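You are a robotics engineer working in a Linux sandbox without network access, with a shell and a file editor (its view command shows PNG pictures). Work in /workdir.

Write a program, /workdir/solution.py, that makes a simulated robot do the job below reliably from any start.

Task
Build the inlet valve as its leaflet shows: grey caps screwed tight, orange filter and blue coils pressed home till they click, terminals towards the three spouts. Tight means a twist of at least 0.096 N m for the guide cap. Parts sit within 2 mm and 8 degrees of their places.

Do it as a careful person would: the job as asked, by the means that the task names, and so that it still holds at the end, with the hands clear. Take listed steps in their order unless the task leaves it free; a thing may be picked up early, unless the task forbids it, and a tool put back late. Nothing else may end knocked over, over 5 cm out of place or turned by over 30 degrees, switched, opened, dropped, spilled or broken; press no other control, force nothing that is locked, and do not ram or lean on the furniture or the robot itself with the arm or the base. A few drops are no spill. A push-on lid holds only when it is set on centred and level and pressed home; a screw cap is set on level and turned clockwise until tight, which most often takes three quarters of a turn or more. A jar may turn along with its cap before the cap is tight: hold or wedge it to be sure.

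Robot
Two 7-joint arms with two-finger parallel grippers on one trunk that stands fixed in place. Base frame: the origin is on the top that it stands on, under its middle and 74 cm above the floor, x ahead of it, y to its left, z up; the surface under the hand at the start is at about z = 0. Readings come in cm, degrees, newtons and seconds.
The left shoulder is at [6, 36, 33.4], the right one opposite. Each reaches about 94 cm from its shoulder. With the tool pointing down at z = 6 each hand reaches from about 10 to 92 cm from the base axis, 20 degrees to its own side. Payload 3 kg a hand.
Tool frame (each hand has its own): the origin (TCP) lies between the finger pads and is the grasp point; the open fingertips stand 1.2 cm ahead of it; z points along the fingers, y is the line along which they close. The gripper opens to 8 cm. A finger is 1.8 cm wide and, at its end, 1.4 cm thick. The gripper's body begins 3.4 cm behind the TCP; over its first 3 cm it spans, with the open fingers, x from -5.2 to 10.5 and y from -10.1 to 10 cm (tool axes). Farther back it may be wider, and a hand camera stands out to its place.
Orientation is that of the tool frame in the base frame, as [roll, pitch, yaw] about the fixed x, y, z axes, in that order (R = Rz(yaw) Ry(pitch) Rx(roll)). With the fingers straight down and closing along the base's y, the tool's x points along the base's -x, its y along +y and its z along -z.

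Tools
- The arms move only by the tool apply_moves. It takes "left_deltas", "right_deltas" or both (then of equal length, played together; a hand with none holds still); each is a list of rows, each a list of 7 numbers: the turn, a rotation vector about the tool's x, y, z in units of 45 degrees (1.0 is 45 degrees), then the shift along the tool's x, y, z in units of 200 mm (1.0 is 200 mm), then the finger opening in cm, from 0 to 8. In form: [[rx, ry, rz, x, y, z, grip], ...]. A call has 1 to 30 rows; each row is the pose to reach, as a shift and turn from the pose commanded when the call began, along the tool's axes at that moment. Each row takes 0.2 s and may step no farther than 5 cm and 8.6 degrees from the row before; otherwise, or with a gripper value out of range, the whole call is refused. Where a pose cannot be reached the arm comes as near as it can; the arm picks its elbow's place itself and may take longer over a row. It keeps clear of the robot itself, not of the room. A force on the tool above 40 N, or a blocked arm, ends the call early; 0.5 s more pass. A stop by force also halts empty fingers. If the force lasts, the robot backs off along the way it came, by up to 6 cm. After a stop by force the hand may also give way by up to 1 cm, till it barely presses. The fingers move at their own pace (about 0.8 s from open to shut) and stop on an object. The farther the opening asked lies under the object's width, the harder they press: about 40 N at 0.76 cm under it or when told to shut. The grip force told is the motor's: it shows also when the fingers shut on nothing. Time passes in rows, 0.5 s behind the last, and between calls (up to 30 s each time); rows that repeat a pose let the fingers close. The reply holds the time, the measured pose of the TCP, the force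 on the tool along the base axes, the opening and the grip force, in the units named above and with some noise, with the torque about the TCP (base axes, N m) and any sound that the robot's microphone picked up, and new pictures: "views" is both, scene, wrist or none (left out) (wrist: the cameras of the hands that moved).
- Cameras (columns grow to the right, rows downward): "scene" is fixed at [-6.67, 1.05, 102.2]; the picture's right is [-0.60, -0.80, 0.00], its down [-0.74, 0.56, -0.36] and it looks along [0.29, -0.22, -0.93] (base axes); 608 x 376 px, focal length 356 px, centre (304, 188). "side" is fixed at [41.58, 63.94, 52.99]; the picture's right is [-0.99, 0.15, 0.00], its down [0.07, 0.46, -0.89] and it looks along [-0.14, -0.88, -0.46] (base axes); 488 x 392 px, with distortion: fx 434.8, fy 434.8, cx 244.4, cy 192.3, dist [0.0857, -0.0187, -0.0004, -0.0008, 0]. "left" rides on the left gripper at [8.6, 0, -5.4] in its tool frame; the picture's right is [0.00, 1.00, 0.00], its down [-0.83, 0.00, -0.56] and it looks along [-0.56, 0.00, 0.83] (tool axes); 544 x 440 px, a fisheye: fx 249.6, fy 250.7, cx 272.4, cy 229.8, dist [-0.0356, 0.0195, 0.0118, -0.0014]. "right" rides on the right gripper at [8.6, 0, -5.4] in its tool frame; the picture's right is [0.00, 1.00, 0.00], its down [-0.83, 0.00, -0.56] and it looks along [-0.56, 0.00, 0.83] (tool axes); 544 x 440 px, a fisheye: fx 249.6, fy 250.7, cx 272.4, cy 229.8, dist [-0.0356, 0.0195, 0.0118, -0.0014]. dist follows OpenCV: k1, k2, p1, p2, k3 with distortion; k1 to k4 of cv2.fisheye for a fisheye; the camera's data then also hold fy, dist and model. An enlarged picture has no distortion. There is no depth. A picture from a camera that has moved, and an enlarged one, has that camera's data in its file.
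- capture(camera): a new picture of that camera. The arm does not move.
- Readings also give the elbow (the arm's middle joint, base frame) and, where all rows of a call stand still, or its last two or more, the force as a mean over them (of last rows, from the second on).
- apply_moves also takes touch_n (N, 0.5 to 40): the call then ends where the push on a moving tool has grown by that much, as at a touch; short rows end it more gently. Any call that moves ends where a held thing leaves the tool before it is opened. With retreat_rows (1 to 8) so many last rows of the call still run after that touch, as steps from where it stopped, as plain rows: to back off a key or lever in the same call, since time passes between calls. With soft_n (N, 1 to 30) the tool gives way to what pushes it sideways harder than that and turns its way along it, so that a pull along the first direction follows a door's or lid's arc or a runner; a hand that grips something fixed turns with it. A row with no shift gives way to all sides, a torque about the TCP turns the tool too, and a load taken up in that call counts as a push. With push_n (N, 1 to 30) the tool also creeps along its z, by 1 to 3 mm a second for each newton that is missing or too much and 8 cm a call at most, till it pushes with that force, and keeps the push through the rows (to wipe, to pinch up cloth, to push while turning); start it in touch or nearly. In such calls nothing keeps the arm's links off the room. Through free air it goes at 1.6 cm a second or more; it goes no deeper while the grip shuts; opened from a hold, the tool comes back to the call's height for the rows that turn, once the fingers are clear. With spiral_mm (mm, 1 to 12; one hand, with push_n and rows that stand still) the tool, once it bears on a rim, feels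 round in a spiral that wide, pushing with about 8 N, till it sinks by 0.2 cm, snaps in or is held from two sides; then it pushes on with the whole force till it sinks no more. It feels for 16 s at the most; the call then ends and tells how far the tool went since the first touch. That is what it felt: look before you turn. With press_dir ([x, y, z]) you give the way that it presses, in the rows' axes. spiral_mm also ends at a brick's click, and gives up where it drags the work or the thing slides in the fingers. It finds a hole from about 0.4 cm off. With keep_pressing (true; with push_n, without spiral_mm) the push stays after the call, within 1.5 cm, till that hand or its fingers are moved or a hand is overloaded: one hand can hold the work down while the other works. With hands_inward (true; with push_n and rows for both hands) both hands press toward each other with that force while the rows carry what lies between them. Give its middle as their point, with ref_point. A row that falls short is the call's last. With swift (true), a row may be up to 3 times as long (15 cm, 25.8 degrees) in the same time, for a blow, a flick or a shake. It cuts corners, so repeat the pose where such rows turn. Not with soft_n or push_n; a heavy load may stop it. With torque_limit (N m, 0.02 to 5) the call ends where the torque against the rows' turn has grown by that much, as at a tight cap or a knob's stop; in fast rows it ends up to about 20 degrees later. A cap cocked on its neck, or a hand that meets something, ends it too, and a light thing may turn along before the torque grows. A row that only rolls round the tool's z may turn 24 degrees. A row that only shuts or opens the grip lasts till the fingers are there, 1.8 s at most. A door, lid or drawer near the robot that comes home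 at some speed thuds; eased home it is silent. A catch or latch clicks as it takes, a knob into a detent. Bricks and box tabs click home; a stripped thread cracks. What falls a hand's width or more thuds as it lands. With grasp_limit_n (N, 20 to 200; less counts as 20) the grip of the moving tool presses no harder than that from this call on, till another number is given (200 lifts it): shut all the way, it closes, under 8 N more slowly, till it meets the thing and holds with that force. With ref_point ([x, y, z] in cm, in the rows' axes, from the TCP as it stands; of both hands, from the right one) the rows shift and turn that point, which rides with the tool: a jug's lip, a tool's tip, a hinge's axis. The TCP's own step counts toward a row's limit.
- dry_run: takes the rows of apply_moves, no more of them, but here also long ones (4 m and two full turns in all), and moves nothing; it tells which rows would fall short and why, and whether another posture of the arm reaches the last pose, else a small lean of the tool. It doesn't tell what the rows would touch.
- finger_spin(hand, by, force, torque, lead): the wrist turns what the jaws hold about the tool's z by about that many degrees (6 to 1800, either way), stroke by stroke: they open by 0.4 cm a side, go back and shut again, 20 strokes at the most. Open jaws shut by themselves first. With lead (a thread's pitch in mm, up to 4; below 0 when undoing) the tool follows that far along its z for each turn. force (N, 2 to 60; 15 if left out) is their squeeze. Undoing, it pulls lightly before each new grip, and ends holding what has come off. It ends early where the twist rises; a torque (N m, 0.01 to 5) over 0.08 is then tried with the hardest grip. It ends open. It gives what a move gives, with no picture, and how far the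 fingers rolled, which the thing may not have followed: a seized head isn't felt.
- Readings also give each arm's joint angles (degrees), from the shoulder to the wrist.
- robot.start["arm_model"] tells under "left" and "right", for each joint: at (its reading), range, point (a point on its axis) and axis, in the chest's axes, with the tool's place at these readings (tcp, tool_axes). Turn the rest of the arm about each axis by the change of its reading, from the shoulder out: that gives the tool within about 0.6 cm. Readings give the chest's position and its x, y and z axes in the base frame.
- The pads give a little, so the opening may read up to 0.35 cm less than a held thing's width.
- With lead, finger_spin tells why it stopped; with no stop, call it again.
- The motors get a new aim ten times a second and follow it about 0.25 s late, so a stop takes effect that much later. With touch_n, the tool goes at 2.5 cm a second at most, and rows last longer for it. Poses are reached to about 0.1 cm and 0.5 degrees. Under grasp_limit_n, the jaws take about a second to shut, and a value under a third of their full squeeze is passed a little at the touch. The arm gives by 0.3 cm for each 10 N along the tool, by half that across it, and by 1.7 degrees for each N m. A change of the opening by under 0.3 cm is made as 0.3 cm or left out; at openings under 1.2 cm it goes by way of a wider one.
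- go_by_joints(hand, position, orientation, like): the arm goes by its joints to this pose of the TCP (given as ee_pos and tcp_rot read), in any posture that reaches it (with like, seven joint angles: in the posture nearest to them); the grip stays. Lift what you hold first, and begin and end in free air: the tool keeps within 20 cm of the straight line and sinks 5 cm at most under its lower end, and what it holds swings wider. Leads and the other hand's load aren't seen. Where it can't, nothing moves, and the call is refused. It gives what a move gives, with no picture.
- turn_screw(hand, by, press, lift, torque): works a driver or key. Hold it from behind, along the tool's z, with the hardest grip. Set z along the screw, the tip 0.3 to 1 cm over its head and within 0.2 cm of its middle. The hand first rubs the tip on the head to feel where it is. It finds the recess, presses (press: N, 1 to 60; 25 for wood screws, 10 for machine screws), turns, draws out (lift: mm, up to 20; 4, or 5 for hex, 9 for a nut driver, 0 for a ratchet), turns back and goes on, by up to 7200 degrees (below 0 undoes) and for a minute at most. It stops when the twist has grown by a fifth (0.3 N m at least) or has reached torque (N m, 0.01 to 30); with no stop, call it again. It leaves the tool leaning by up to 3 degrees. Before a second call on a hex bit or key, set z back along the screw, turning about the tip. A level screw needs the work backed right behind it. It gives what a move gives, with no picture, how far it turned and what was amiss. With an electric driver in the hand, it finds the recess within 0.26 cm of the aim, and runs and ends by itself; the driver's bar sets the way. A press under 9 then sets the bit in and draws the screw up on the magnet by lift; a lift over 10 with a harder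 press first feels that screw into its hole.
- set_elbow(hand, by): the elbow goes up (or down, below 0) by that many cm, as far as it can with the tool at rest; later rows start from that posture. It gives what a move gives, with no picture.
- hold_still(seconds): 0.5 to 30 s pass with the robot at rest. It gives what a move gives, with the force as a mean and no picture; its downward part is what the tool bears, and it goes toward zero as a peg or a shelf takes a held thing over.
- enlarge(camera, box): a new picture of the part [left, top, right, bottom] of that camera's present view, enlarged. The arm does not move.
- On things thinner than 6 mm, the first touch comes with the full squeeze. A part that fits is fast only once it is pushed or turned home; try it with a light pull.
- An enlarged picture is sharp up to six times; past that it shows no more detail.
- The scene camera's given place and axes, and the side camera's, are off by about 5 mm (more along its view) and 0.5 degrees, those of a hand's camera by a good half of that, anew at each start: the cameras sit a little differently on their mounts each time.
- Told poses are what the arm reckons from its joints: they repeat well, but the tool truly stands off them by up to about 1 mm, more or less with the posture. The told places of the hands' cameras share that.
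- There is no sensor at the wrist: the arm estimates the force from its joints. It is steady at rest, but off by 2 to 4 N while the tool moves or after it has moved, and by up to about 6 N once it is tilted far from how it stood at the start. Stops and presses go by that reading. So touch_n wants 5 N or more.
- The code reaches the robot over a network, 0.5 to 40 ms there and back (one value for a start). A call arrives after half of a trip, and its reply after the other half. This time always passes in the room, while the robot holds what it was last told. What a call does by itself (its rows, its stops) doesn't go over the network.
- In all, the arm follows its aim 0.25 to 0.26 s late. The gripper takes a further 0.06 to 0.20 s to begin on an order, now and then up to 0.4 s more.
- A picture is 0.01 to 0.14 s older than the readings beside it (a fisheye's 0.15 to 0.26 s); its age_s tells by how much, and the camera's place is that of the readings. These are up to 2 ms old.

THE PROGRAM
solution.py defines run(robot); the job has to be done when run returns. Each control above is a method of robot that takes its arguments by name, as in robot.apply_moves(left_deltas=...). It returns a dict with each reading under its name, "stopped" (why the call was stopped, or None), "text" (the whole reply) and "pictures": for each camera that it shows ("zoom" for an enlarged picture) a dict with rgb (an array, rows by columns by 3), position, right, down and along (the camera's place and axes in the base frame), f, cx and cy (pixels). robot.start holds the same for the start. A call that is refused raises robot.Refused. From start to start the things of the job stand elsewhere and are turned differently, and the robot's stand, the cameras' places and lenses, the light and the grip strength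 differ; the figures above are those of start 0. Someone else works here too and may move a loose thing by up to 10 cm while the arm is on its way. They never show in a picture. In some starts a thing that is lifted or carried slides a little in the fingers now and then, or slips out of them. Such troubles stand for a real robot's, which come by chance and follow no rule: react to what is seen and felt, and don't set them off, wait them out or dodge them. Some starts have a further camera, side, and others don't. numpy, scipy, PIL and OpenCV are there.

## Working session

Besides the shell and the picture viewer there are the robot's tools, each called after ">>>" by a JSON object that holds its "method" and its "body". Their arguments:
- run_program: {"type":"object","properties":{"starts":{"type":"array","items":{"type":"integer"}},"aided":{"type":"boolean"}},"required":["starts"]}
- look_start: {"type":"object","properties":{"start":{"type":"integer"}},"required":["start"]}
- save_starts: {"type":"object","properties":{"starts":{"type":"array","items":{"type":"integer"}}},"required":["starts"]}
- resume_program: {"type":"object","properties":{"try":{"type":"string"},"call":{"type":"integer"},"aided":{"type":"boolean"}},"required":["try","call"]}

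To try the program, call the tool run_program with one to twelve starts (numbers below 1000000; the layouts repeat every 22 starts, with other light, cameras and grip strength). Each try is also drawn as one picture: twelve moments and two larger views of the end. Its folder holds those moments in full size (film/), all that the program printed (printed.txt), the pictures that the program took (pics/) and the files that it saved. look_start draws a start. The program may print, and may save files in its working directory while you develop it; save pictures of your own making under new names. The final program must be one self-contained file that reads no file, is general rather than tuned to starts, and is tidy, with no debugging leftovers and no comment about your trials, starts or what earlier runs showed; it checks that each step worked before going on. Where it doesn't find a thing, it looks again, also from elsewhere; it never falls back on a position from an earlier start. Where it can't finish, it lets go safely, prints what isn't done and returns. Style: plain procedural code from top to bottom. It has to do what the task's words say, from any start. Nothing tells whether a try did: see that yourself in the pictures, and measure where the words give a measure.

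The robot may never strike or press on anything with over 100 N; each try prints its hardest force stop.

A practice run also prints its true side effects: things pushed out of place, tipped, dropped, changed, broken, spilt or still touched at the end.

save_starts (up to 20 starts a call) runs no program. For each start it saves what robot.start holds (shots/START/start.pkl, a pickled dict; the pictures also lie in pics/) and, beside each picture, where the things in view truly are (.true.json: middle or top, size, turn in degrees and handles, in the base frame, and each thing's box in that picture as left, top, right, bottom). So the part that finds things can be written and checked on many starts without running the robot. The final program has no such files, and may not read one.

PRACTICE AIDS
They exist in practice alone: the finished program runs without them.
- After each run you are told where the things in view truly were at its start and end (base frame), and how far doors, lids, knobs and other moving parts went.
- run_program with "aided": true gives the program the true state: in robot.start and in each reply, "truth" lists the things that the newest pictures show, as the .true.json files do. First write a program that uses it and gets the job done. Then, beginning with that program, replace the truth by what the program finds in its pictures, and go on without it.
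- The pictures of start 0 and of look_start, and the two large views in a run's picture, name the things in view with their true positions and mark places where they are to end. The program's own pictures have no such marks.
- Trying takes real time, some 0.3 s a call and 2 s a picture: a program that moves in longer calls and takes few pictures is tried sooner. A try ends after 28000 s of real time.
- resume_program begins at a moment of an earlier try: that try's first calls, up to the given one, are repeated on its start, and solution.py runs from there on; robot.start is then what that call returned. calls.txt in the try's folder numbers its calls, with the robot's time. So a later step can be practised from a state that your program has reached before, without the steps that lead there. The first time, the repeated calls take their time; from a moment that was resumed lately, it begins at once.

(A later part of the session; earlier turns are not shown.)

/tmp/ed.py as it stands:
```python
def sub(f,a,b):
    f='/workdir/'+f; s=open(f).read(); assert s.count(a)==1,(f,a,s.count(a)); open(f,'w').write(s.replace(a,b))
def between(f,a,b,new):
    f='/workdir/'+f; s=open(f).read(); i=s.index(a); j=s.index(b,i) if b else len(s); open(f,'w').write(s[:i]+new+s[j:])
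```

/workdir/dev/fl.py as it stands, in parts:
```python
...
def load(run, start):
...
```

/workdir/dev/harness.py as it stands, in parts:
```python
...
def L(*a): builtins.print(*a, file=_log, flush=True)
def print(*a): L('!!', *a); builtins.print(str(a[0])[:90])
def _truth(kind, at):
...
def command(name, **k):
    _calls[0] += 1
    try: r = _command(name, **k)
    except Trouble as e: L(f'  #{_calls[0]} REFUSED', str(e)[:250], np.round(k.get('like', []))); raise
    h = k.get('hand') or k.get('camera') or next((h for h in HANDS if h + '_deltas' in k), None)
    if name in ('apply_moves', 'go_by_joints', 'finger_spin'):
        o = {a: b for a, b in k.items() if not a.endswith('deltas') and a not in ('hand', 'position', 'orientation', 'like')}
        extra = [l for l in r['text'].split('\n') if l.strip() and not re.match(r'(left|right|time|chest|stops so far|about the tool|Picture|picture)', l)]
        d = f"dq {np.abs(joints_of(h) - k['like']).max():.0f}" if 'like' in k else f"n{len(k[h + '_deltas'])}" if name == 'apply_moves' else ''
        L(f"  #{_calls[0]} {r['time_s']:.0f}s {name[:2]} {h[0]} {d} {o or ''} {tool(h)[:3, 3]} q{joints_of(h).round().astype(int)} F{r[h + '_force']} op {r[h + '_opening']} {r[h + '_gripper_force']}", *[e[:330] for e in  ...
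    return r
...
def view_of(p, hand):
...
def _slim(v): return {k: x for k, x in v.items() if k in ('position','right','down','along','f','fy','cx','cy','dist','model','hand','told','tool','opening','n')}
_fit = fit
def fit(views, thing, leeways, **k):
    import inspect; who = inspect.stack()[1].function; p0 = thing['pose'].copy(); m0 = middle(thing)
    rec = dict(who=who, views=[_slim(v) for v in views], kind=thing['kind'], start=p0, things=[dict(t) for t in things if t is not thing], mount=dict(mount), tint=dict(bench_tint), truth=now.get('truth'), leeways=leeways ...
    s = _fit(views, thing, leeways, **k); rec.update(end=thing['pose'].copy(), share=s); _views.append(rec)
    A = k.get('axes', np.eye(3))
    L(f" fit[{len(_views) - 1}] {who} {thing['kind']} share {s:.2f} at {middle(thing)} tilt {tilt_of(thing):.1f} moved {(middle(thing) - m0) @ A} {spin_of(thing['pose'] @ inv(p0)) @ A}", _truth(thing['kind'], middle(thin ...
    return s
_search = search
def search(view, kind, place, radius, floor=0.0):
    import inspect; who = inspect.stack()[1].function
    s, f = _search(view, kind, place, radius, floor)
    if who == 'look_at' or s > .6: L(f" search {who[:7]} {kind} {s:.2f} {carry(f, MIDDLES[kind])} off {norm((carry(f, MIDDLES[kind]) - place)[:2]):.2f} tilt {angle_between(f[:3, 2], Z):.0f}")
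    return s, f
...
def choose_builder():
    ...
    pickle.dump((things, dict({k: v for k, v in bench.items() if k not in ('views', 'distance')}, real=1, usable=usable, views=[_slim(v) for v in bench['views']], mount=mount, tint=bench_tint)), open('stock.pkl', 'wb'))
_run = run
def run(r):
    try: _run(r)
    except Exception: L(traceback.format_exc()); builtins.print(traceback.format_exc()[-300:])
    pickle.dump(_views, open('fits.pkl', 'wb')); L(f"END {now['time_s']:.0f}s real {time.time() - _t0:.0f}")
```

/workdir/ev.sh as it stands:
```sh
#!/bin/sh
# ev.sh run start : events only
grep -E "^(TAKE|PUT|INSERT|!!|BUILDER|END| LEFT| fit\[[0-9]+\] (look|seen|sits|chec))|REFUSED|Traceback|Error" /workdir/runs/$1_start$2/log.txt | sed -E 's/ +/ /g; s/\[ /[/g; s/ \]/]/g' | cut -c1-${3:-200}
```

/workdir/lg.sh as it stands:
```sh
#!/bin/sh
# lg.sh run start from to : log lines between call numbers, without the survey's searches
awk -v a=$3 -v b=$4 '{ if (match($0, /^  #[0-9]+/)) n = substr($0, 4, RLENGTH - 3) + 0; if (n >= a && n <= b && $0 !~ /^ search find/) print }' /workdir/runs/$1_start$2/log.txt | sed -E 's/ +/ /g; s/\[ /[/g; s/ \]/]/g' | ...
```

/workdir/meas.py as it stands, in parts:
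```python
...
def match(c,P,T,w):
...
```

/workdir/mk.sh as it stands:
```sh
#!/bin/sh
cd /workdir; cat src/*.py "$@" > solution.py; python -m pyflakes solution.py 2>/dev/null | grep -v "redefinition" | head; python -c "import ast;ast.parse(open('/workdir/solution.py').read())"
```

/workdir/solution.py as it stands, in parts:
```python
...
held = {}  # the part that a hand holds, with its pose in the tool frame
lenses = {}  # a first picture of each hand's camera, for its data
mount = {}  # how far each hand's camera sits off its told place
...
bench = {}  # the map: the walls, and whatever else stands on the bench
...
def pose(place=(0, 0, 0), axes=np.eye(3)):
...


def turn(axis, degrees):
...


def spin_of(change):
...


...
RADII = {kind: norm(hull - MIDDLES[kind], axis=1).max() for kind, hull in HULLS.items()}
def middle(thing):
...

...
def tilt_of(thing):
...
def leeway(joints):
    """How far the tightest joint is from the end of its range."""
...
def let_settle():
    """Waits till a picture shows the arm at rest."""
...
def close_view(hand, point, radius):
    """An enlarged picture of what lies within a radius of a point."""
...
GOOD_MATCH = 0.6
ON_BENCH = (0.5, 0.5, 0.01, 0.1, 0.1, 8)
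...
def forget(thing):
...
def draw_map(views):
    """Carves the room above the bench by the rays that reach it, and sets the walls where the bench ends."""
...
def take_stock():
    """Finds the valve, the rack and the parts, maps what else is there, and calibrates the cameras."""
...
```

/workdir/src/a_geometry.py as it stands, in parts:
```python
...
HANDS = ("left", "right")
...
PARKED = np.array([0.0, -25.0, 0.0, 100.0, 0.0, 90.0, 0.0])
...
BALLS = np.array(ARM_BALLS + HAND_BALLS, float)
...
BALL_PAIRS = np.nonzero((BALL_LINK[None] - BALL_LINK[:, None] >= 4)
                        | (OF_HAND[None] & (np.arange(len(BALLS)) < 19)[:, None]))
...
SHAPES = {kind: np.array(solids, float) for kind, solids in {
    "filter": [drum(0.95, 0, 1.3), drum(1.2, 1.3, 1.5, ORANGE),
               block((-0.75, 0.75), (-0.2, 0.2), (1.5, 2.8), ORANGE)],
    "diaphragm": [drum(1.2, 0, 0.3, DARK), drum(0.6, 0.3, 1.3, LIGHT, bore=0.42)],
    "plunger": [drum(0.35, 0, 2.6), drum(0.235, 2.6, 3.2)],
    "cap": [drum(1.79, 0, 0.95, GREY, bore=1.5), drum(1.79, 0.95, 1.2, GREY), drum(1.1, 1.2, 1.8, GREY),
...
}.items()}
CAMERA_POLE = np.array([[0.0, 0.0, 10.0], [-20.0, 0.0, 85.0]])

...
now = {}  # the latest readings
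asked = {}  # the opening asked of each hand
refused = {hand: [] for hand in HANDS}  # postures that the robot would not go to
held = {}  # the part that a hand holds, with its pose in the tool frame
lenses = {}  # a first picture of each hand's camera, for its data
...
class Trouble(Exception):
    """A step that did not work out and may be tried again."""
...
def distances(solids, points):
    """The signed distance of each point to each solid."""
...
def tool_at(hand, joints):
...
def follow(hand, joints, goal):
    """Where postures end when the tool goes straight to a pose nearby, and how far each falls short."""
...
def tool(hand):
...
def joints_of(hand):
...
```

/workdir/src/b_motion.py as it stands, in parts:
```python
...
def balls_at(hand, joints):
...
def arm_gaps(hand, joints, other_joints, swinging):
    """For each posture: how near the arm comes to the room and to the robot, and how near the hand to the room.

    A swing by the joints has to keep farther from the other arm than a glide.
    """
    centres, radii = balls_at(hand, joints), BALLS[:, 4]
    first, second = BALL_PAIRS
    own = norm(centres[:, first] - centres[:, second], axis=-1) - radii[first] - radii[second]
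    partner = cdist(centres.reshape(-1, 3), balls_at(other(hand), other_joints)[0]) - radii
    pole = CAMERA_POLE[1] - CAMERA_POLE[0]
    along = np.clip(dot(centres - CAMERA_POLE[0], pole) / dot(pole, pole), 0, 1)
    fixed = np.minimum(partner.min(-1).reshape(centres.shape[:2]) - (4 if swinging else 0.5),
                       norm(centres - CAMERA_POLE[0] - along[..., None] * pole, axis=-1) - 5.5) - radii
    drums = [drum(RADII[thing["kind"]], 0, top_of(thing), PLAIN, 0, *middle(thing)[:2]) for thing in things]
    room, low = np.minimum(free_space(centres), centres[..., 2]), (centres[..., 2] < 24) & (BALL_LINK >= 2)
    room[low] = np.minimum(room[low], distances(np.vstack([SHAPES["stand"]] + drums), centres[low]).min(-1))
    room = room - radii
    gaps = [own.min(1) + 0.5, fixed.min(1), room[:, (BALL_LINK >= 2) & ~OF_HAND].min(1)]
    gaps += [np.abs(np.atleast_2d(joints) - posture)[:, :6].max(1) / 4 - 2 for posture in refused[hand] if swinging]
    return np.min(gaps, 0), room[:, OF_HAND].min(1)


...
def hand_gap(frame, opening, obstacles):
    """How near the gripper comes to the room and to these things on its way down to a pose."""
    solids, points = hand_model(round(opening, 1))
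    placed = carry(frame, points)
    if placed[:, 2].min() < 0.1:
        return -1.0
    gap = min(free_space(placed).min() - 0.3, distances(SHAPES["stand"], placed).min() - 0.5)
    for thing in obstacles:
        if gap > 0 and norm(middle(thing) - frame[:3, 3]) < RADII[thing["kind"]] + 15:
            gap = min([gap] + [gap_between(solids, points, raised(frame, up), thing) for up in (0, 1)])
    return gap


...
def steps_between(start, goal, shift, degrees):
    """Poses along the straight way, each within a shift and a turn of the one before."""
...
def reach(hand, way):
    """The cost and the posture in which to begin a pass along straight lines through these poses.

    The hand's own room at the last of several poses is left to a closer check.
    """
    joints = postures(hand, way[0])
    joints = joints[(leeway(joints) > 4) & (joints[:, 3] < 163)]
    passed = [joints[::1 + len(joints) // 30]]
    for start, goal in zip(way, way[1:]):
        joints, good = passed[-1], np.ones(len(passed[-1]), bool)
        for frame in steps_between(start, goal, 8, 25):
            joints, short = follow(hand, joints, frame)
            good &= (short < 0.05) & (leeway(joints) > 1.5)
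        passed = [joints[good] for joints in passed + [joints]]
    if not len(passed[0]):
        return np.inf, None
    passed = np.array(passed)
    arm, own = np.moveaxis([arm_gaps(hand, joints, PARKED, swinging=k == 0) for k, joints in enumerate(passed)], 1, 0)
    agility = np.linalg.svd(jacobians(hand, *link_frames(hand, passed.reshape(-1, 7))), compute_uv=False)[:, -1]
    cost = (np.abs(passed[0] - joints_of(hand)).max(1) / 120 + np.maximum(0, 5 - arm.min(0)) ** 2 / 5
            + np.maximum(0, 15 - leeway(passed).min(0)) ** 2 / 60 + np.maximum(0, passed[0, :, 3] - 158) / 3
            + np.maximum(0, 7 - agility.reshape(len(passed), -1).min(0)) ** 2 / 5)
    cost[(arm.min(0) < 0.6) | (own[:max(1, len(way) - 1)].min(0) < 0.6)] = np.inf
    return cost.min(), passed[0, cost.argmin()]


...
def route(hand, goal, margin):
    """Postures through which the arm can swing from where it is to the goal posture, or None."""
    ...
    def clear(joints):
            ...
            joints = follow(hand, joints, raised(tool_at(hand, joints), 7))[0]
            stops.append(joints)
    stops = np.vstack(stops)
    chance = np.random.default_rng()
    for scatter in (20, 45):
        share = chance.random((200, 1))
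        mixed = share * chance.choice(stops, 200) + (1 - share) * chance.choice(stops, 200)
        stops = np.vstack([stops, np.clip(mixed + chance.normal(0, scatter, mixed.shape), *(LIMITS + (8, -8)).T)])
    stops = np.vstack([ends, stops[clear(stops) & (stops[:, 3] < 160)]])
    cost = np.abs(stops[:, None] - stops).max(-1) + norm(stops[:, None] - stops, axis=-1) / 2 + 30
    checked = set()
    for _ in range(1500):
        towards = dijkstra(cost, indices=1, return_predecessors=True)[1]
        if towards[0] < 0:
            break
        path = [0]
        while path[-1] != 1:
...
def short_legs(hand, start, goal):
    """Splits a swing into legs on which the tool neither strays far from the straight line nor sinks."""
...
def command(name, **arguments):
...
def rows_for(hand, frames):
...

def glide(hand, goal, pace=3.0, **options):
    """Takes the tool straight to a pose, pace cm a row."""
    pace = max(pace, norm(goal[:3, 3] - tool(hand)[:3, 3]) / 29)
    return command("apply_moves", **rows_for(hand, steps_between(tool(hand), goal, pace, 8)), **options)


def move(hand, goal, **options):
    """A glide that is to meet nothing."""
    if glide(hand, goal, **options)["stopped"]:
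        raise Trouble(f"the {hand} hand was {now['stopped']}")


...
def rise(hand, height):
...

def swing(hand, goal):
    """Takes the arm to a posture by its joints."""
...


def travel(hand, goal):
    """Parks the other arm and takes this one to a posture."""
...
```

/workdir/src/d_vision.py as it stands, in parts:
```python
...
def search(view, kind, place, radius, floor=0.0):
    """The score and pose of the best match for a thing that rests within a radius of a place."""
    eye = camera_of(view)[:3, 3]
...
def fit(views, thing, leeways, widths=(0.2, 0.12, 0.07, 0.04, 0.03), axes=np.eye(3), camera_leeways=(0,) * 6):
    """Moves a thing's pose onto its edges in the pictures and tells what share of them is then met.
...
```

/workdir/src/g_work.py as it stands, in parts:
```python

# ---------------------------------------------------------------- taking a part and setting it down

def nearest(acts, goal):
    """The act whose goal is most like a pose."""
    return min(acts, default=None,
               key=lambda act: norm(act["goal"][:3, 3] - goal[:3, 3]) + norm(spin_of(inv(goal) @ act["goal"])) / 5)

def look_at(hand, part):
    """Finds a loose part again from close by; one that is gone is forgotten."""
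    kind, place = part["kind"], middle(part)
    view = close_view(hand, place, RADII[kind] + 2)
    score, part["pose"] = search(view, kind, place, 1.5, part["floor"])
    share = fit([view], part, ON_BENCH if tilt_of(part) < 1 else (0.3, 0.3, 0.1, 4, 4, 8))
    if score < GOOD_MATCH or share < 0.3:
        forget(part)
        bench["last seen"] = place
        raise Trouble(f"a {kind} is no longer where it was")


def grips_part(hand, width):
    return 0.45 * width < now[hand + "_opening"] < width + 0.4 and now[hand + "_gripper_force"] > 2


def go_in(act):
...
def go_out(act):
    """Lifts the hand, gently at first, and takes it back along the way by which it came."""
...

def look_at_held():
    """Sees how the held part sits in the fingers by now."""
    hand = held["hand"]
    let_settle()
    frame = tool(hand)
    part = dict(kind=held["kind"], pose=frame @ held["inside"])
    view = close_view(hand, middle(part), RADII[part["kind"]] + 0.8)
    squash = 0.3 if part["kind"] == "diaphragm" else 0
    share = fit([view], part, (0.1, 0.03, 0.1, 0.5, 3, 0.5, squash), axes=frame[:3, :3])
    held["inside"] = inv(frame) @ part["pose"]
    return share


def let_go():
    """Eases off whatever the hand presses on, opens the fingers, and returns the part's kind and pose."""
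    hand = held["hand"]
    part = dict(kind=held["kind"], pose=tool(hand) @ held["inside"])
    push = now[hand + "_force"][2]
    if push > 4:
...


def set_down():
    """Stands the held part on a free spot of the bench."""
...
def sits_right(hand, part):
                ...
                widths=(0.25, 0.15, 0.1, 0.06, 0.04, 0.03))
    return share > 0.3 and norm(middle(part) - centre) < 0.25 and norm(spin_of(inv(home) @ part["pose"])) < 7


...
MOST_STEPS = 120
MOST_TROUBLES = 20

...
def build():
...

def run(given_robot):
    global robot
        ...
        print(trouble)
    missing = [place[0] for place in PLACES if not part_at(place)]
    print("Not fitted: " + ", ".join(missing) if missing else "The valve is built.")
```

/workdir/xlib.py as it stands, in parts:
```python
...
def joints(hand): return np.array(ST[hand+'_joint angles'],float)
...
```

```bash
cd /workdir
python - <<'EOF'
exec(open('/workdir/dev/ed.py').read())
sub('src/a_geometry.py', '''CAMERA_POLE = np.array''', '''STAND_MARGINS = np.array([0.0] + [3.0] * 8)  # that the robot keeps from the solids of its stand
CAMERA_POLE = np.array''')
sub('src/a_geometry.py', '''refused = {hand: [] for hand in HANDS}  # postures that the robot would not go to
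''', '''refused = {hand: [] for hand in HANDS}  # postures that the robot would not go to or on from
''')
sub('src/b_motion.py', '''(4 if swinging else 0.5)''', '''(4 if swinging else 0.8)''')
sub('src/b_motion.py', '''    room[low] = np.minimum(room[low], distances(np.vstack([SHAPES["stand"]] + drums), centres[low]).min(-1))
''', '''    margins = np.append(STAND_MARGINS - 0.3, np.zeros(len(drums)))
    room[low] = np.minimum(room[low], (distances(np.vstack([SHAPES["stand"]] + drums), centres[low]) - margins).min(-1))
''')
sub('src/b_motion.py', '''    gaps += [np.abs(np.atleast_2d(joints) - posture)[:, :6].max(1) / 4 - 2 for posture in refused[hand] if swinging]
''', '''    gaps += [np.abs(np.atleast_2d(joints) - posture).max(1) / 4 - 2 for posture in refused[hand]]
''')
sub('src/b_motion.py', '''distances(SHAPES["stand"], placed).min() - 0.5)''', '''(distances(SHAPES["stand"], placed) - STAND_MARGINS).min() - 0.5)''')
between('src/b_motion.py', 'def glide(', 'def move(', '''def glide(hand, goal, pace=3.0, **options):
    """Takes the tool straight to a pose, pace cm a row."""
    pace = max(pace, norm(goal[:3, 3] - tool(hand)[:3, 3]) / 29)
    reply = command("apply_moves", **rows_for(hand, steps_between(tool(hand), goal, pace, 8)), **options)
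    if not reply["stopped"] and norm(goal[:3, 3] - tool(hand)[:3, 3]) > 0.8:
        refused[hand].extend([joints_of(hand), follow(hand, joints_of(hand)[None], goal)[0][0]])
        raise Trouble(f"the {hand} hand does not get to where it should")
    return reply


''')
between('src/b_motion.py', 'def swing(', 'def travel(', '''def swing_leg(hand, start, stop):
    """Goes from one posture to the next, in halves if the robot finds no way; tells whether it kept to the plan."""
    frame = tool_at(hand, stop)
    angles = Rotation.from_matrix(frame[:3, :3]).as_euler("xyz", degrees=True)
    try:
        reply = command("go_by_joints", hand=hand, position=frame[:3, 3].tolist(), orientation=angles.tolist(),
                        like=stop.tolist())
    except Trouble:
        if np.abs(stop - start).max() > 15:
            return swing_leg(hand, start, (start + stop) / 2) and swing_leg(hand, (start + stop) / 2, stop)
        refused[hand].append(stop)
        return False
    if reply["stopped"]:
        raise Trouble(f"the {hand} arm was stopped on its way: {reply['stopped']}")
    return norm(balls_at(hand, stop) - balls_at(hand, joints_of(hand)), axis=-1).max() < 8


def swing(hand, goal):
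    """Takes the arm to a posture by its joints."""
    for _ in range(4):
        if np.abs(joints_of(hand) - goal).max() < 1:
            return
        if any(np.abs(goal - posture).max() < 8 for posture in refused[hand][-1:]):
            break
        stops = route(hand, goal, 2.5) or route(hand, goal, 1.2) or route(hand, goal, 0.5)
        if stops is None:
            break
        stops = [end for leg in zip([joints_of(hand)] + stops, stops) for end in short_legs(hand, *leg)]
        if all(swing_leg(hand, *leg) for leg in zip([joints_of(hand)] + stops, stops)):
            return
    raise Trouble(f"the {hand} arm finds no way to the posture planned")


''')
EOF
cat > dev/x1.py <<'EOF'

def gj1(hand, p):
    f = tool_at(hand, p); a = Rotation.from_matrix(f[:3, :3]).as_euler("xyz", degrees=True)
    try: command("go_by_joints", hand=hand, position=f[:3, 3].tolist(), orientation=a.tolist(), like=[float(x) for x in p]); return True
    except Trouble: return False
def gj(hand, q):
    q = np.array(q, float)
    return all(gj1(hand, p) for p in np.linspace(joints_of(hand), q, int(np.abs(q - joints_of(hand)).max() / 20) + 2)[1:])
def run(r):
    global robot
    robot = r
    now.update(r.start, settled=True)
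    log = open('log.txt', 'w'); np.set_printoptions(precision=0, suppress=True)
    for h in HANDS: asked[h] = 3.0
    for h in HANDS: rise(h, 38)
    gj('left', PARKED)
    for base in ([-90, 30, 117, 0, -54, 40, -51], [110, 48, -95, 0, 73, 50, -53], [0, -30, 0, 0, 0, 45, -45], [0, -30, 0, 0, 0, 45, 45], [-60, -30, 80, 0, 50, 40, -130], [80, 16, -94, 0, -148, -25, -75]):
        q = np.array(base, float); q[3] = 150
        print('base', q, gj('right', q), file=log)
        for q4 in (158, 162, 165, 168, 171, 173):
            q[3] = q4; ok = gj1('right', q)
            c = balls_at('right', q)[0]; own = norm(c[BALL_PAIRS[0]] - c[BALL_PAIRS[1]], axis=-1) - BALLS[BALL_PAIRS[0], 4] - BALLS[BALL_PAIRS[1], 4]
            print('  ', q4, ok, joints_of('right') - q if ok else '', tool_at('right', q)[:3, 3], f'own {own.min():.1f}', BALL_PAIRS[0][own.argmin()], BALL_PAIRS[1][own.argmin()], f"stand {(distances(SHAPES['stand'], c[12:]).min(-1) - BALLS[12:, 4]).min():.1f}", file=log, flush=True)
        q[3] = 140; gj('right', q); gj('right', [0, -30, 0, 130, 0, 60, -45])
EOF
./mk.sh dev/x1.py
```

```text
(no output)
```

>>> {"method": "run_program", "body": {"starts": [8], "aided": true}}

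```text
start 8: the program ran to its end; ended at 122 s after 115 calls; force stops 0; side effects: none; picture: runs/024_start8/film.png
truly, at the start (base frame, cm): valve diaphragm middle [39.8, -14.4, 0.7], turned -177.0 degrees; valve plunger middle [25.3, -21.0, 1.9], turned 90.0 degrees; valve diaphragm middle [19.4, -27.3, 0.7], turned 86.0 degrees; valve plunger middle [29.5, -21.0, 1.9], turned 90.0 degrees; valve diaphragm middle [23.2, -32.0, 0.7], turned -47.0 degrees; valve plunger middle [33.7, -21.0, 1.9], turned 90.0 degrees; guide cap middle [15.8, -56.9, 1.3], turned 56.0 degrees; valve coil middle [18.2, -44.0, 1.4], turned -90.0 degrees; guide cap middle [24.5, -52.0, 1.8], turned 34.0 degrees; valve coil middle [45.6, -42.6, 1.4], turned 138.0 degrees; guide cap middle [42.4, -35.1, 1.3], turned -27.0 degrees; valve coil middle [45.0, -52.4, 1.4], turned 171.0 degrees; inlet filter middle [40.7, -18.8, 1.4], turned -107.0 degrees; valve leaflet middle [61.4, -41.6, 13.3], turned -85.0 degrees; blue plug middle [32.4, -8.2, 3.1], turned 90.0 degrees; brown plug middle [28.6, -8.2, 3.1], turned 90.0 degrees
truly, at the end (base frame, cm): valve diaphragm middle [39.8, -14.4, 0.7], turned -177.0 degrees; valve plunger middle [25.3, -21.0, 1.9], turned 90.0 degrees; valve diaphragm middle [19.4, -27.3, 0.7], turned 86.0 degrees; valve plunger middle [29.5, -21.0, 1.9], turned 90.0 degrees; valve diaphragm middle [23.2, -32.0, 0.7], turned -47.0 degrees; valve plunger middle [33.7, -21.0, 1.9], turned 90.0 degrees; guide cap middle [15.8, -56.9, 1.3], turned 56.0 degrees; valve coil middle [18.2, -44.0, 1.4], turned -90.0 degrees; guide cap middle [24.5, -52.0, 1.8], turned 34.0 degrees; valve coil middle [45.6, -42.6, 1.4], turned 138.0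 degrees; guide cap middle [42.4, -35.1, 1.3], turned -27.0 degrees; valve coil middle [45.0, -52.4, 1.4], turned 171.0 degrees; inlet filter middle [40.7, -18.8, 1.4], turned -107.0 degrees; valve leaflet middle [61.4, -41.6, 13.3], turned -85.0 degrees
```

```bash
cd /workdir && cat runs/024_start8/log.txt | sed -E 's/ +/ /g; s/\.( |\])/\1/g'
```

```text
base [-90 30 117 150 -54 40 -51] True
 158 True [-1 -0 0 0 0 -1 -0] [ 39 -15 20] own 12.7 5 22 stand 23.3
 162 True [ 2 2 -2 -0 -2 1 2] [ 36 -16 17] own 10.6 5 22 stand 19.9
 165 True [ 2 2 -2 -0 -2 2 2] [ 33 -17 16] own 8.9 5 22 stand 17.4
 168 True [ 2 2 -3 -0 -3 2 2] [ 31 -17 14] own 7.3 5 22 stand 14.8
 171 True [-0 -0 0 0 0 -0 0] [ 28 -18 13] own 5.7 5 22 stand 12.3
 173 False [ 26 -19 12] own 4.7 5 22 stand 10.6
base [110 48 -95 150 73 50 -53] True
 158 True [ 0 -2 -0 0 -1 -2 0] [ 43 -34 15] own 12.6 0 22 stand 20.0
 162 True [ 0 -2 -0 0 -1 -2 0] [ 40 -36 13] own 10.4 0 22 stand 16.9
 165 True [ 0 -1 -0 0 -0 -1 -0] [ 38 -38 12] own 8.7 0 22 stand 14.6
 168 True [ 0 -1 -0 0 -1 -1 0] [ 35 -39 11] own 7.1 0 22 stand 12.4
 171 True [ 0 -1 -0 0 -0 -1 0] [ 33 -41 11] own 5.5 0 22 stand 10.2
 173 True [ 0 -1 -0 0 -0 -1 0] [ 31 -42 10] own 4.4 0 22 stand 8.8
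base [ 0 -30 0 150 0 45 -45] True
 158 True [ 1 0 -1 -0 -1 0 1] [ 44 -36 28] own 17.6 1 16 stand 29.1
 162 True [ 1 0 -1 0 -1 -0 1] [ 41 -36 25] own 16.3 1 16 stand 25.7
 165 True [ 1 -0 -1 0 -1 0 1] [ 39 -36 23] own 15.3 4 22 stand 23.1
 168 True [ 1 -0 -1 0 -1 -0 1] [ 37 -36 21] own 13.6 4 22 stand 20.4
 171 True [ 1 -0 -1 0 -1 -0 1] [ 35 -36 19] own 11.9 4 22 stand 17.6
 173 True [ 1 -0 -1 0 -1 -0 1] [ 33 -36 17] own 10.8 4 22 stand 15.7
base [ 0 -30 0 150 0 45 45] True
 158 True [-1 -0 1 0 1 -0 -0] [ 44 -36 28] own 17.6 1 16 stand 29.1
 162 True [-1 -0 1 0 1 -0 -0] [ 41 -36 25] own 16.3 1 16 stand 25.7
 165 True [-1 -0 1 0 1 -0 -0] [ 39 -36 23] own 15.3 4 22 stand 23.1
 168 True [-1 -0 1 0 1 -0 -1] [ 37 -36 21] own 13.6 4 22 stand 20.4
 171 True [-1 -0 1 0 1 0 -1] [ 35 -36 19] own 11.9 4 22 stand 17.6
 173 True [-1 -0 1 0 1 -0 -1] [ 33 -36 17] own 10.8 4 22 stand 15.7
base [ -60 -30 80 150 50 40 -130] True
 158 True [ 2 4 -2 1 -4 -3 3] [ 42 -29 14] own 12.6 5 22 stand 20.6
 162 True [ 2 4 -3 1 -5 -3 3] [ 39 -31 13] own 10.4 5 22 stand 17.2
 165 True [ 2 4 -3 1 -5 -3 3] [ 37 -33 11] own 8.7 5 22 stand 14.8
 168 True [ 2 4 -4 1 -5 -3 3] [ 34 -34 10] own 7.1 5 22 stand 12.3
 171 True [ 2 3 -4 1 -4 -3 3] [ 31 -36 9] own 5.5 5 22 stand 9.8
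 173 True [ 0 0 -1 0 -0 -0 0] [ 30 -37 9] own 4.4 5 22 stand 8.2
base [ 80 16 -94 150 -148 -25 -75] True
 158 True [ 0 1 -1 0 2 0 -2] [ 29 -39 12] own 5.4 0 24 stand 10.3
 162 True [ 0 1 -1 0 2 -0 -2] [ 26 -38 11] own 3.3 0 24 stand 7.4
 165 False [ 23 -38 11] own 1.8 0 24 stand 5.4
 168 False [ 20 -37 10] own 0.2 0 23 stand 3.5
 171 False [ 17 -36 10] own -1.4 0 23 stand 1.2
 173 False [ 16 -36 10] own -2.4 0 23 stand -0.2
```

```bash
cd /workdir && python - <<'EOF'
exec(open('/workdir/dev/ed.py').read())
sub('src/b_motion.py', '''    A swing by the joints has to keep farther from the other arm than a glide.
''', '''    A swing by the joints has to keep farther from the robot than a glide.
''')
sub('src/b_motion.py', '''    margins = np.append(STAND_MARGINS - 0.3, np.zeros(len(drums)))''', '''    margins = np.append(STAND_MARGINS * (1.6 if swinging else 0.9), np.zeros(len(drums)))''')
sub('src/b_motion.py', '''gaps = [own.min(1) + 0.5, fixed''', '''gaps = [own.min(1) - (2 if swinging else 0), fixed''')
sub('src/b_motion.py', '''    joints = joints[(leeway(joints) > 4) & (joints[:, 3] < 163)]
''', '''    joints = joints[leeway(joints) > 3]
''')
sub('src/b_motion.py', '''            + np.maximum(0, 15 - leeway(passed).min(0)) ** 2 / 60 + np.maximum(0, passed[0, :, 3] - 158) / 3
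''', '''            + np.maximum(0, 15 - leeway(passed).min(0)) ** 2 / 60
''')
sub('src/b_motion.py', '''stops[clear(stops) & (stops[:, 3] < 160)]''', '''stops[clear(stops)]''')

sub('src/d_vision.py', '''    """The score and pose of the best match for a thing that rests within a radius of a place."""''', '''    """The score and pose of the best match for a thing that rests within a radius of a place, at a floor's height."""''')

between('src/g_work.py', 'def look_at(hand', 'def grips_part', '''def look_at(hand, part):
    """Finds a loose part again from close by; one that is gone is forgotten."""
    kind, place = part["kind"], middle(part)
    view = close_view(hand, place, RADII[kind] + 2)
    if part["floor"]:
        score, part["pose"] = 1.0, best_fit(view, part, [turn(Z, yaw)[:3, 0] * far for far, yaw in NEARBY], ON_BENCH)[1]
    else:
        score, part["pose"] = search(view, kind, place, 1.5)
    share = fit([view], part, ON_BENCH if tilt_of(part) < 1 else (0.3, 0.3, 0.1, 4, 4, 8))
    if score < GOOD_MATCH or share < 0.35:
        forget(part)
        bench["last seen"] = place
        raise Trouble(f"a {kind} is no longer where it was")


''')
sub('src/g_work.py', '''# ---------------------------------------------------------------- taking a part and setting it down
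''', '''# ---------------------------------------------------------------- taking a part and setting it down

NEARBY = [(0, 0)] + [(0.3, yaw) for yaw in range(0, 360, 90)]

''')
between('src/g_work.py', 'def look_at_held', 'def let_go', '''def look_at_held():
    """Sees whether the part is still in the fingers, and how it sits there by now."""
    hand, kind = held["hand"], held["kind"]
    let_settle()
    frame = tool(hand)
    part = dict(kind=kind, pose=frame @ held["inside"])
    share, seen = best_fit(close_view(hand, middle(part), RADII[kind] + 0.8), part,
                           [frame[:3, 0] * slide for slide in (0, 0.25, -0.25, 0.5, -0.5)],
                           (0.12, 0.03, 0.12, 0.5, 3, 0.5, 0.3 * (kind == "diaphragm")), axes=frame[:3, :3])
    if share > 0.35:
        held["inside"] = inv(frame) @ seen
    elif not grips_part(hand, held["width"]):
        bench["last seen"] = frame[:3, 3]
        held.clear()
        raise Trouble(f"the {kind} has left the fingers")


''')
sub('src/g_work.py', '''    forget(part)
    go_out(plan)
''', '''    forget(part)
    go_out(plan)
    look_at_held()
''')
sub('src/g_work.py', '''now[hand + "_gripper_force"] > 2''', '''now[hand + "_gripper_force"] > 1''')
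sub('src/g_work.py', '''    return share > 0.3 and norm''', '''    return share > 0.55 and norm''')
s = open('src/d_vision.py').read().rstrip('\n') + '''


def best_fit(view, thing, shifts, leeways, **options):
    """The share and the pose of the best of the fits that begin with the thing shifted so; the first is favoured."""
    first, results = thing["pose"], []
    for shift in shifts:
        thing["pose"] = pose(shift) @ first
        results.append((fit([view], thing, leeways, **options), thing["pose"]))
    thing["pose"] = first
    return max(results, key=lambda result: result[0] - 0.1 * norm(result[1][:3, 3] - first[:3, 3]))
'''
open('src/d_vision.py', 'w').write(s)

# harness: quiet inner fits, state dumps
sub('dev/harness.py', '''    import inspect; who = inspect.stack()[1].function; p0 = thing['pose'].copy(); m0 = middle(thing)
''', '''    import sys; who = sys._getframe(1).f_code.co_name; p0 = thing['pose'].copy(); m0 = middle(thing)
    if who == 'best_fit': return _fit(views, thing, leeways, **k)
''')
sub('dev/harness.py', '''_search = search
''', '''_best_fit = best_fit
def best_fit(view, thing, shifts, leeways, **k):
    import sys; who = sys._getframe(1).f_code.co_name; p0 = thing['pose'].copy(); m0 = middle(thing)
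    rec = dict(who=who, views=[_slim(view)], kind=thing['kind'], start=p0, things=[dict(t) for t in things if t is not thing], mount=dict(mount), tint=dict(bench_tint), truth=now.get('truth'), leeways=leeways, k=k, shifts=shifts)
    s, p = _best_fit(view, thing, shifts, leeways, **k); rec.update(end=p, share=s); _views.append(rec)
    A = k.get('axes', np.eye(3)); t = dict(thing, pose=p)
    L(f" fit[{len(_views) - 1}] {who} {thing['kind']} share {s:.2f} at {middle(t)} tilt {tilt_of(t):.1f} moved {(middle(t) - m0) @ A} {spin_of(p @ inv(p0)) @ A}", _truth(thing['kind'], middle(t)))
    return s, p
_search = search
''')
sub('dev/harness.py', "import inspect; who = inspect.stack()[1].function\n    s, f", "import sys; who = sys._getframe(1).f_code.co_name\n    s, f")
sub('dev/harness.py', "    if who == 'look_at' or s > .6: L(", "    if who == 'look_at': L(")
sub('dev/harness.py', "extra = [l for l in r['text'].split('\\n') if l.strip() and not re.match(r'(left|right|time|chest|stops so far|about the tool|Picture|picture)', l)]",
 "extra = [l.split('; the commanded')[0].replace('the force on the tool changed by as much as was asked', 'TOUCH') for l in r['text'].split('\\n') if l.strip() and not re.match(r'(left_|right_|time|chest|stops so far|about the tool|Picture|picture|left joints|right joints)', l)]")
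sub('dev/harness.py', '''_run = run
def run(r):
    try: _run(r)
''', '''_states = {}
_STATE = ('things', 'bench', 'mount', 'bench_tint', 'asked', 'held', 'usable', 'refused', 'fitting_costs')
_next_step = next_step
def next_step(place):
    st = {k: globals()[k] for k in _STATE}; st['bench'] = {k: v for k, v in bench.items() if k not in ('views', 'distance')}
    _states[_calls[0]] = pickle.dumps(st); L(f'STEP #{_calls[0]}'); _next_step(place)
RESUME = None
_run = run
def _resume(r):
    global robot
    robot = r; folder, call = RESUME
    states, lens = pickle.load(open(f'/workdir/runs/{folder}/states.pkl', 'rb'))
    for k, v in pickle.loads(states[call]).items(): globals()[k].extend(v) if isinstance(v, list) else globals()[k].update(v)
    lenses.update(lens); now.update(r.start, settled=False); _calls[0] = call; bench['views'] = []; draw_map([])
    finish()
def run(r):
    try: _resume(r) if RESUME else _run(r)
''')
sub('dev/harness.py', "    pickle.dump(_views, open('fits.pkl', 'wb'));", "    pickle.dump((_states, lenses), open('states.pkl', 'wb')); pickle.dump(_views, open('fits.pkl', 'wb'));")
between('src/g_work.py', 'def run(given_robot)', '    missing = [place', '''def finish():
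    build()
    if held:
        set_down()
    for hand in HANDS:
        swing(hand, PARKED)


def run(given_robot):
    global robot
    robot = given_robot
    now.update(robot.start, settled=True)
    for hand in HANDS:
        asked[hand], mount[hand] = 8.0, np.eye(4)
        lenses[hand] = view_of(robot.start["pictures"][hand], hand)
    try:
        for hand in HANDS:
            rise(hand, 38)
        take_stock()
        choose_builder()
        finish()
    except Trouble as trouble:
        print(trouble)
''')
sub('src/g_work.py', 'MOST_TROUBLES = 20', 'MOST_TROUBLES = 10')
EOF
cat > rs.sh <<'EOF'
#!/bin/sh
# rs.sh folder call : solution.py that resumes with the saved state
echo "RESUME = ('$1', $2)" > /tmp/resume.py; /workdir/mk.sh /workdir/dev/harness.py /tmp/resume.py
EOF
chmod +x rs.sh; ./mk.sh dev/harness.py; cat dev/mock.py
```

```text
"""kinematic mock with true perception: python dev/mock.py starts..."""
import sys,time; sys.path.insert(0,'/workdir/dev')
from lib import *; source(globals())
G=globals()
def prepare(n):
    f=f'/workdir/dev/stock{n}.pkl'
    if not os.path.exists(f):
        r=[s for s in SURVEYS if s.endswith(f'start{n}')][0]; d=load(r); setup(G,d); M=pickle.load(open('/workdir/dev/mounts2.pkl','rb'))
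        for h in HANDS:
            now[h+'_joint angles']=PARKED
            if f'{n}{h[0]}' in M: mount[h]=M[f'{n}{h[0]}'][0]
        W=[v for v in d['views'] if v['name']=='wide']; S=[v for v in d['views'] if v['name']=='survey']; t0=time.time()
        find('valve',W); find('rack',W); rack=all_of('rack')[0]; t1=time.time()
        for h in HANDS:
            if f'{n}{h[0]}' in M: things[0]['pose']=M[f'{n}{h[0]}'][1]
        fit([min(S,key=lambda view:norm(pixels(view,middle(rack))-272))],rack,ON_BENCH,widths=(.5,.3,.2,.1))
        things.extend(dict(kind="plunger",pose=rack["pose"]@pose(hole),floor=hole[2]) for hole in RACK_HOLES)
        for k in COUNTS: find(k,S)
        t2=time.time(); clear_map(); draw_map(W)
        T=truth_things(G,d['truth']); e=[min(norm(middle(x)-middle(t)) for t in things if t['kind']==x['kind']) for x in T]
        print(n,len(things),f'{t1-t0:.0f}+{t2-t1:.0f}s',np.round(e,1),bench['side wall'],bench['far wall'])
        pickle.dump((things,bench),open(f,'wb'))
    a,b=pickle.load(open(f,'rb')); things[:]=a; bench.clear(); bench.update(b); fitting_costs.clear(); ease_at.cache_clear()
    if 'real' not in bench:
        H=bench['heights']; D=ndimage.distance_transform_edt(H>0); g=map_grid(1); ry=all_of('rack')[0]['pose'][1,3]
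        H=np.where(g[...,1]>ry+6,np.minimum(H,5+1.8*D),np.minimum(H,1+3.5*D)); bench["distance"]=ndimage.distance_transform_edt(H[...,None]<=np.arange(MAP_CELLS[2]))-.5
class R:
    class Refused(Exception): pass
    def put(s,hand,q):
        T=tool_at(hand,q); return {hand+'_joint angles':list(q),hand+'_ee_pos':T[:3,3],hand+'_tcp_rot':Rotation.from_matrix(T[:3,:3]).as_euler('xyz',degrees=True),'stopped':None,hand+'_force':[0,0,0],hand+'_opening':2}
    def apply_moves(s,**k):
        for h in HANDS:
            if h+'_deltas' in k:
                T=tool(h); q=joints_of(h)[None]; assert len(k[h+'_deltas'])<=30
                for r in k[h+'_deltas']: q,e=follow(h,q,T@pose(np.array(r[3:6])*20)@turn(np.array(r[:3]),45))
                if e>.1 or leeway(q)<0: print('[SHORT]',e,q,end='')
                return s.put(h,q[0])
    def go_by_joints(s,hand,position,orientation,like): s.legs+=1; return s.put(hand,np.array(like))
    def hold_still(s,**k): return {}
def fake():
    G.update(look_at=lambda h,p:None,grips_part=lambda h,w:True,look_at_held=lambda:1,seen_shift=lambda h,p:np.eye(4),tighten=lambda h:True,sits_right=lambda h,p:True)
    t=take; pp=plan_put_down; pg=press_home
    def take2(p):
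        lean=np.degrees(np.arcsin(-p['goal'][2,0]))
        print(f"{p['kind'][:3]}{p['hand'][0].upper()}{p['cost']:.0f}"+('' if p['fits'] else f"*({p['hold']},{lean:.0f}"+(f",s{p['skew']}" if p['skew'] else '')+')')+('' if p['way'][-2][2,3]>13 else f"h{p['way'][-2][2,3]:.0f}")+'E'*(len(p['way'])>2)+(f"o{p['opening']-p['width']:.1f}" if p['opening']-p['width']<1.5 else ''),end=' ',flush=True); t(p)
    def pp2():
        a=pp()
        if a: print(f">{np.array(a['spot'][:2]).astype(int)}t{angle_between((a['goal']@held['inside'])[:3,2],Z):.0f}c{a['cost']:.0f}",end=' ')
        return a
    G.update(take=take2,plan_put_down=pp2,press_home=lambda h,g,e,p:glide(h,g),MOST_TROUBLES=0,MOST_STEPS=56)
if __name__=='__main__':
    for n in sys.argv[1:]: prepare(n)
    fake()
    for n in sys.argv[1:]:
        prepare(n); robot=R(); robot.legs=0; held.clear(); usable[:]=HANDS; t0=time.time()
        for h in HANDS: now.update(robot.put(h,PARKED)); asked[h]=8
        choose_builder(); print('\n#',n,usable[0],things[0]['pose'][:2,3].round(),end=': '); build(); print('| legs',robot.legs,f'{time.time()-t0:.0f}s',sum(bool(part_at(p)) for p in PLACES),[(middle(t)[:2].round(1).tolist(),round(tilt_of(t))) for t in loose('cap')],end='')
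```

>>> {"method": "run_program", "body": {"starts": [4,6,8], "aided": true}}

```text
start 4: the program ran to its end; ended at 728 s after 484 calls; force stops 0; side effects: none; picture: runs/025_start4/film.png
truly, at the start (base frame, cm): valve diaphragm middle [33.5, -40.9, 0.7], turned -89.0 degrees; valve plunger middle [25.3, -1.0, 1.9], turned 90.0 degrees; valve diaphragm middle [15.8, -11.5, 0.7], turned -115.0 degrees; valve plunger middle [29.5, -1.0, 1.9], turned 90.0 degrees; valve diaphragm middle [48.9, 2.0, 0.7], turned -12.0 degrees; valve plunger middle [33.7, -1.0, 1.9], turned 90.0 degrees; guide cap middle [21.4, -28.8, 1.3], turned -32.0 degrees; valve coil middle [39.3, -50.7, 1.4], turned 80.0 degrees; guide cap middle [22.4, -51.7, 1.3], turned 78.0 degrees; valve coil middle [43.4, -25.5, 1.4], turned 21.0 degrees; guide cap middle [41.1, -13.7, 1.3], turned 148.0 degrees; valve coil middle [22.6, -38.9, 1.4], turned -25.0 degrees; inlet filter middle [44.2, 6.1, 1.4], turned -8.0 degrees; valve leaflet middle [60.8, -23.4, 13.3], turned -95.0 degrees; blue plug middle [32.4, 11.8, 3.1], turned 90.0 degrees; brown plug middle [28.6, 11.8, 3.1], turned 90.0 degrees
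truly, at the end (base frame, cm): valve diaphragm middle [31.0, -28.7, 3.8], turned -80.0 degrees; valve plunger middle [31.0, -28.7, 5.2], turned 89.0 degrees; valve diaphragm middle [31.0, -23.5, 3.8], turned -46.0 degrees; valve plunger middle [33.3, -28.2, 1.4], turned -152.0 degrees; valve diaphragm middle [31.0, -18.3, 3.8], turned -22.0 degrees; valve plunger middle [30.9, -18.2, 5.2], turned 137.0 degrees; guide cap middle [21.4, -28.8, 1.3], turned -32.0 degrees; valve coil middle [39.3, -50.7, 1.4], turned 80.0 degrees; guide cap middle [41.3, -2.0, 2.4], turned 120.0 degrees; valve coil middle [43.4, -25.5, 1.4], turned 21.0 degrees; guide cap middle [41.1, -13.7, 1.3], turned 148.0 degrees; valve coil middle [22.6, -38.9, 1.4], turned -25.0 degrees; inlet filter middle [36.6, -23.5, 4.5], turned -90.0 degrees
the diaphragm has left the fingers
the diaphragm has left the fingers
the diaphragm has left the fingers
the diaphragm has left the fingers
the diaphragm has left the fingers
the diaphragm has left the fingers
the fingers did not close on the diaphragm
the fingers did not close on the diaphragm
the plunger does not sit right
the right hand was stopped in row 4 (right hand): the arm was blocked; the commanded pose 
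the right arm was stopped on its way: stopped (right hand): the arm was blocked; the comma
Not fitted: cap, cap, cap, coil, coil, coil

start 6: the program ran to its end; ended at 405 s after 296 calls; force stops 0; side effects: none; picture: runs/025_start6/film.png
truly, at the start (base frame, cm): valve diaphragm middle [22.5, -39.1, 0.7], turned 104.0 degrees; valve plunger middle [25.3, -16.0, 1.9], turned 90.0 degrees; valve diaphragm middle [41.6, -49.4, 0.7], turned -18.0 degrees; valve plunger middle [29.5, -16.0, 1.9], turned 90.0 degrees; valve diaphragm middle [12.7, -19.0, 0.7], turned -123.0 degrees; valve plunger middle [33.7, -16.0, 1.9], turned 90.0 degrees; guide cap middle [41.7, -55.1, 1.3], turned 5.0 degrees; valve coil middle [30.3, -53.5, 1.4], turned -101.0 degrees; guide cap middle [43.6, -30.9, 1.3], turned -154.0 degrees; valve coil middle [7.2, -62.7, 1.4], turned 115.0 degrees; guide cap middle [47.1, -41.9, 1.3], turned -158.0 degrees; valve coil middle [27.4, -67.1, 1.4], turned -177.0 degrees; inlet filter middle [41.1, -16.6, 1.4], turned -51.0 degrees; valve leaflet middle [62.5, -40.8, 13.3], turned -89.0 degrees; blue plug middle [32.4, -3.2, 3.1], turned 90.0 degrees; brown plug middle [28.6, -3.2, 3.1], turned 90.0 degrees
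truly, at the end (base frame, cm): valve diaphragm middle [22.5, -39.1, 0.7], turned 104.0 degrees; valve plunger middle [25.3, -16.0, 1.9], turned 90.0 degrees; valve diaphragm middle [31.0, -38.5, 3.8], turned -63.0 degrees; valve plunger middle [29.5, -16.0, 1.9], turned 90.0 degrees; valve diaphragm middle [31.0, -33.3, 4.0], turned -100.0 degrees; valve plunger middle [33.7, -16.0, 1.9], turned 90.0 degrees; guide cap middle [41.7, -55.1, 1.3], turned 5.0 degrees; valve coil middle [30.3, -53.5, 1.4], turned -101.0 degrees; guide cap middle [43.6, -30.9, 1.3], turned -154.0 degrees; valve coil middle [7.2, -62.7, 1.4], turned 115.0 degrees; guide cap middle [47.1, -41.9, 1.3], turned -158.0 degrees; valve coil middle [27.4, -67.1, 1.4], turned -177.0 degrees; inlet filter middle [36.6, -38.5, 4.6], turned -90.0 degrees
the left arm finds no way to the posture planned
the left arm finds no way to the posture planned
the left arm finds no way to the posture planned
the left arm finds no way to the posture planned
the left arm finds no way to the posture planned
the left arm finds no way to the posture planned
the left arm finds no way to the posture planned
the left arm finds no way to the posture planned
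the left arm finds no way to the posture planned
the left arm finds no way to the posture planned
the left arm finds no way to the posture planned
Not fitted: diaphragm, plunger, plunger, plunger, cap, cap, cap, coil, coil, coil

start 8: the program ran to its end; ended at 851 s after 627 calls; force stops 0; side effects: none; picture: runs/025_start8/film.png
truly, at the start (base frame, cm): valve diaphragm middle [39.8, -14.4, 0.7], turned -177.0 degrees; valve plunger middle [25.3, -21.0, 1.9], turned 90.0 degrees; valve diaphragm middle [19.4, -27.3, 0.7], turned 86.0 degrees; valve plunger middle [29.5, -21.0, 1.9], turned 90.0 degrees; valve diaphragm middle [23.2, -32.0, 0.7], turned -47.0 degrees; valve plunger middle [33.7, -21.0, 1.9], turned 90.0 degrees; guide cap middle [15.8, -56.9, 1.3], turned 56.0 degrees; valve coil middle [18.2, -44.0, 1.4], turned -90.0 degrees; guide cap middle [24.5, -52.0, 1.8], turned 34.0 degrees; valve coil middle [45.6, -42.6, 1.4], turned 138.0 degrees; guide cap middle [42.4, -35.1, 1.3], turned -27.0 degrees; valve coil middle [45.0, -52.4, 1.4], turned 171.0 degrees; inlet filter middle [40.7, -18.8, 1.4], turned -107.0 degrees; valve leaflet middle [61.4, -41.6, 13.3], turned -85.0 degrees; blue plug middle [32.4, -8.2, 3.1], turned 90.0 degrees; brown plug middle [28.6, -8.2, 3.1], turned 90.0 degrees
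truly, at the end (base frame, cm): valve diaphragm middle [31.0, -43.5, 3.8], turned 97.0 degrees; valve plunger middle [25.3, -21.0, 1.9], turned 90.0 degrees; valve diaphragm middle [19.4, -27.3, 0.7], turned 86.0 degrees; valve plunger middle [29.5, -21.0, 1.9], turned 90.0 degrees; valve diaphragm middle [31.0, -38.3, 3.8], turned -104.0 degrees; valve plunger middle [33.7, -21.0, 1.9], turned 90.0 degrees; guide cap middle [15.8, -56.9, 1.3], turned 56.0 degrees; valve coil middle [18.2, -44.0, 1.4], turned -90.0 degrees; guide cap middle [24.5, -52.0, 1.8], turned 34.0 degrees; valve coil middle [45.6, -42.6, 1.4], turned 138.0 degrees; guide cap middle [42.4, -35.1, 1.3], turned -27.0 degrees; valve coil middle [45.0, -52.4, 1.4], turned 171.0 degrees; inlet filter middle [36.6, -43.5, 4.5], turned -90.0 degrees
the diaphragm does not sit right
the diaphragm has left the fingers
a diaphragm is nowhere to be seen
a diaphragm is nowhere to be seen
a diaphragm is nowhere to be seen
a diaphragm is nowhere to be seen
a diaphragm is nowhere to be seen
a diaphragm is nowhere to be seen
a diaphragm is nowhere to be seen
a diaphragm is nowhere to be seen
a diaphragm is nowhere to be seen
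Not fitted: diaphragm, diaphragm, plunger, plunger, plunger, cap, cap, cap, coil, coil, co
```

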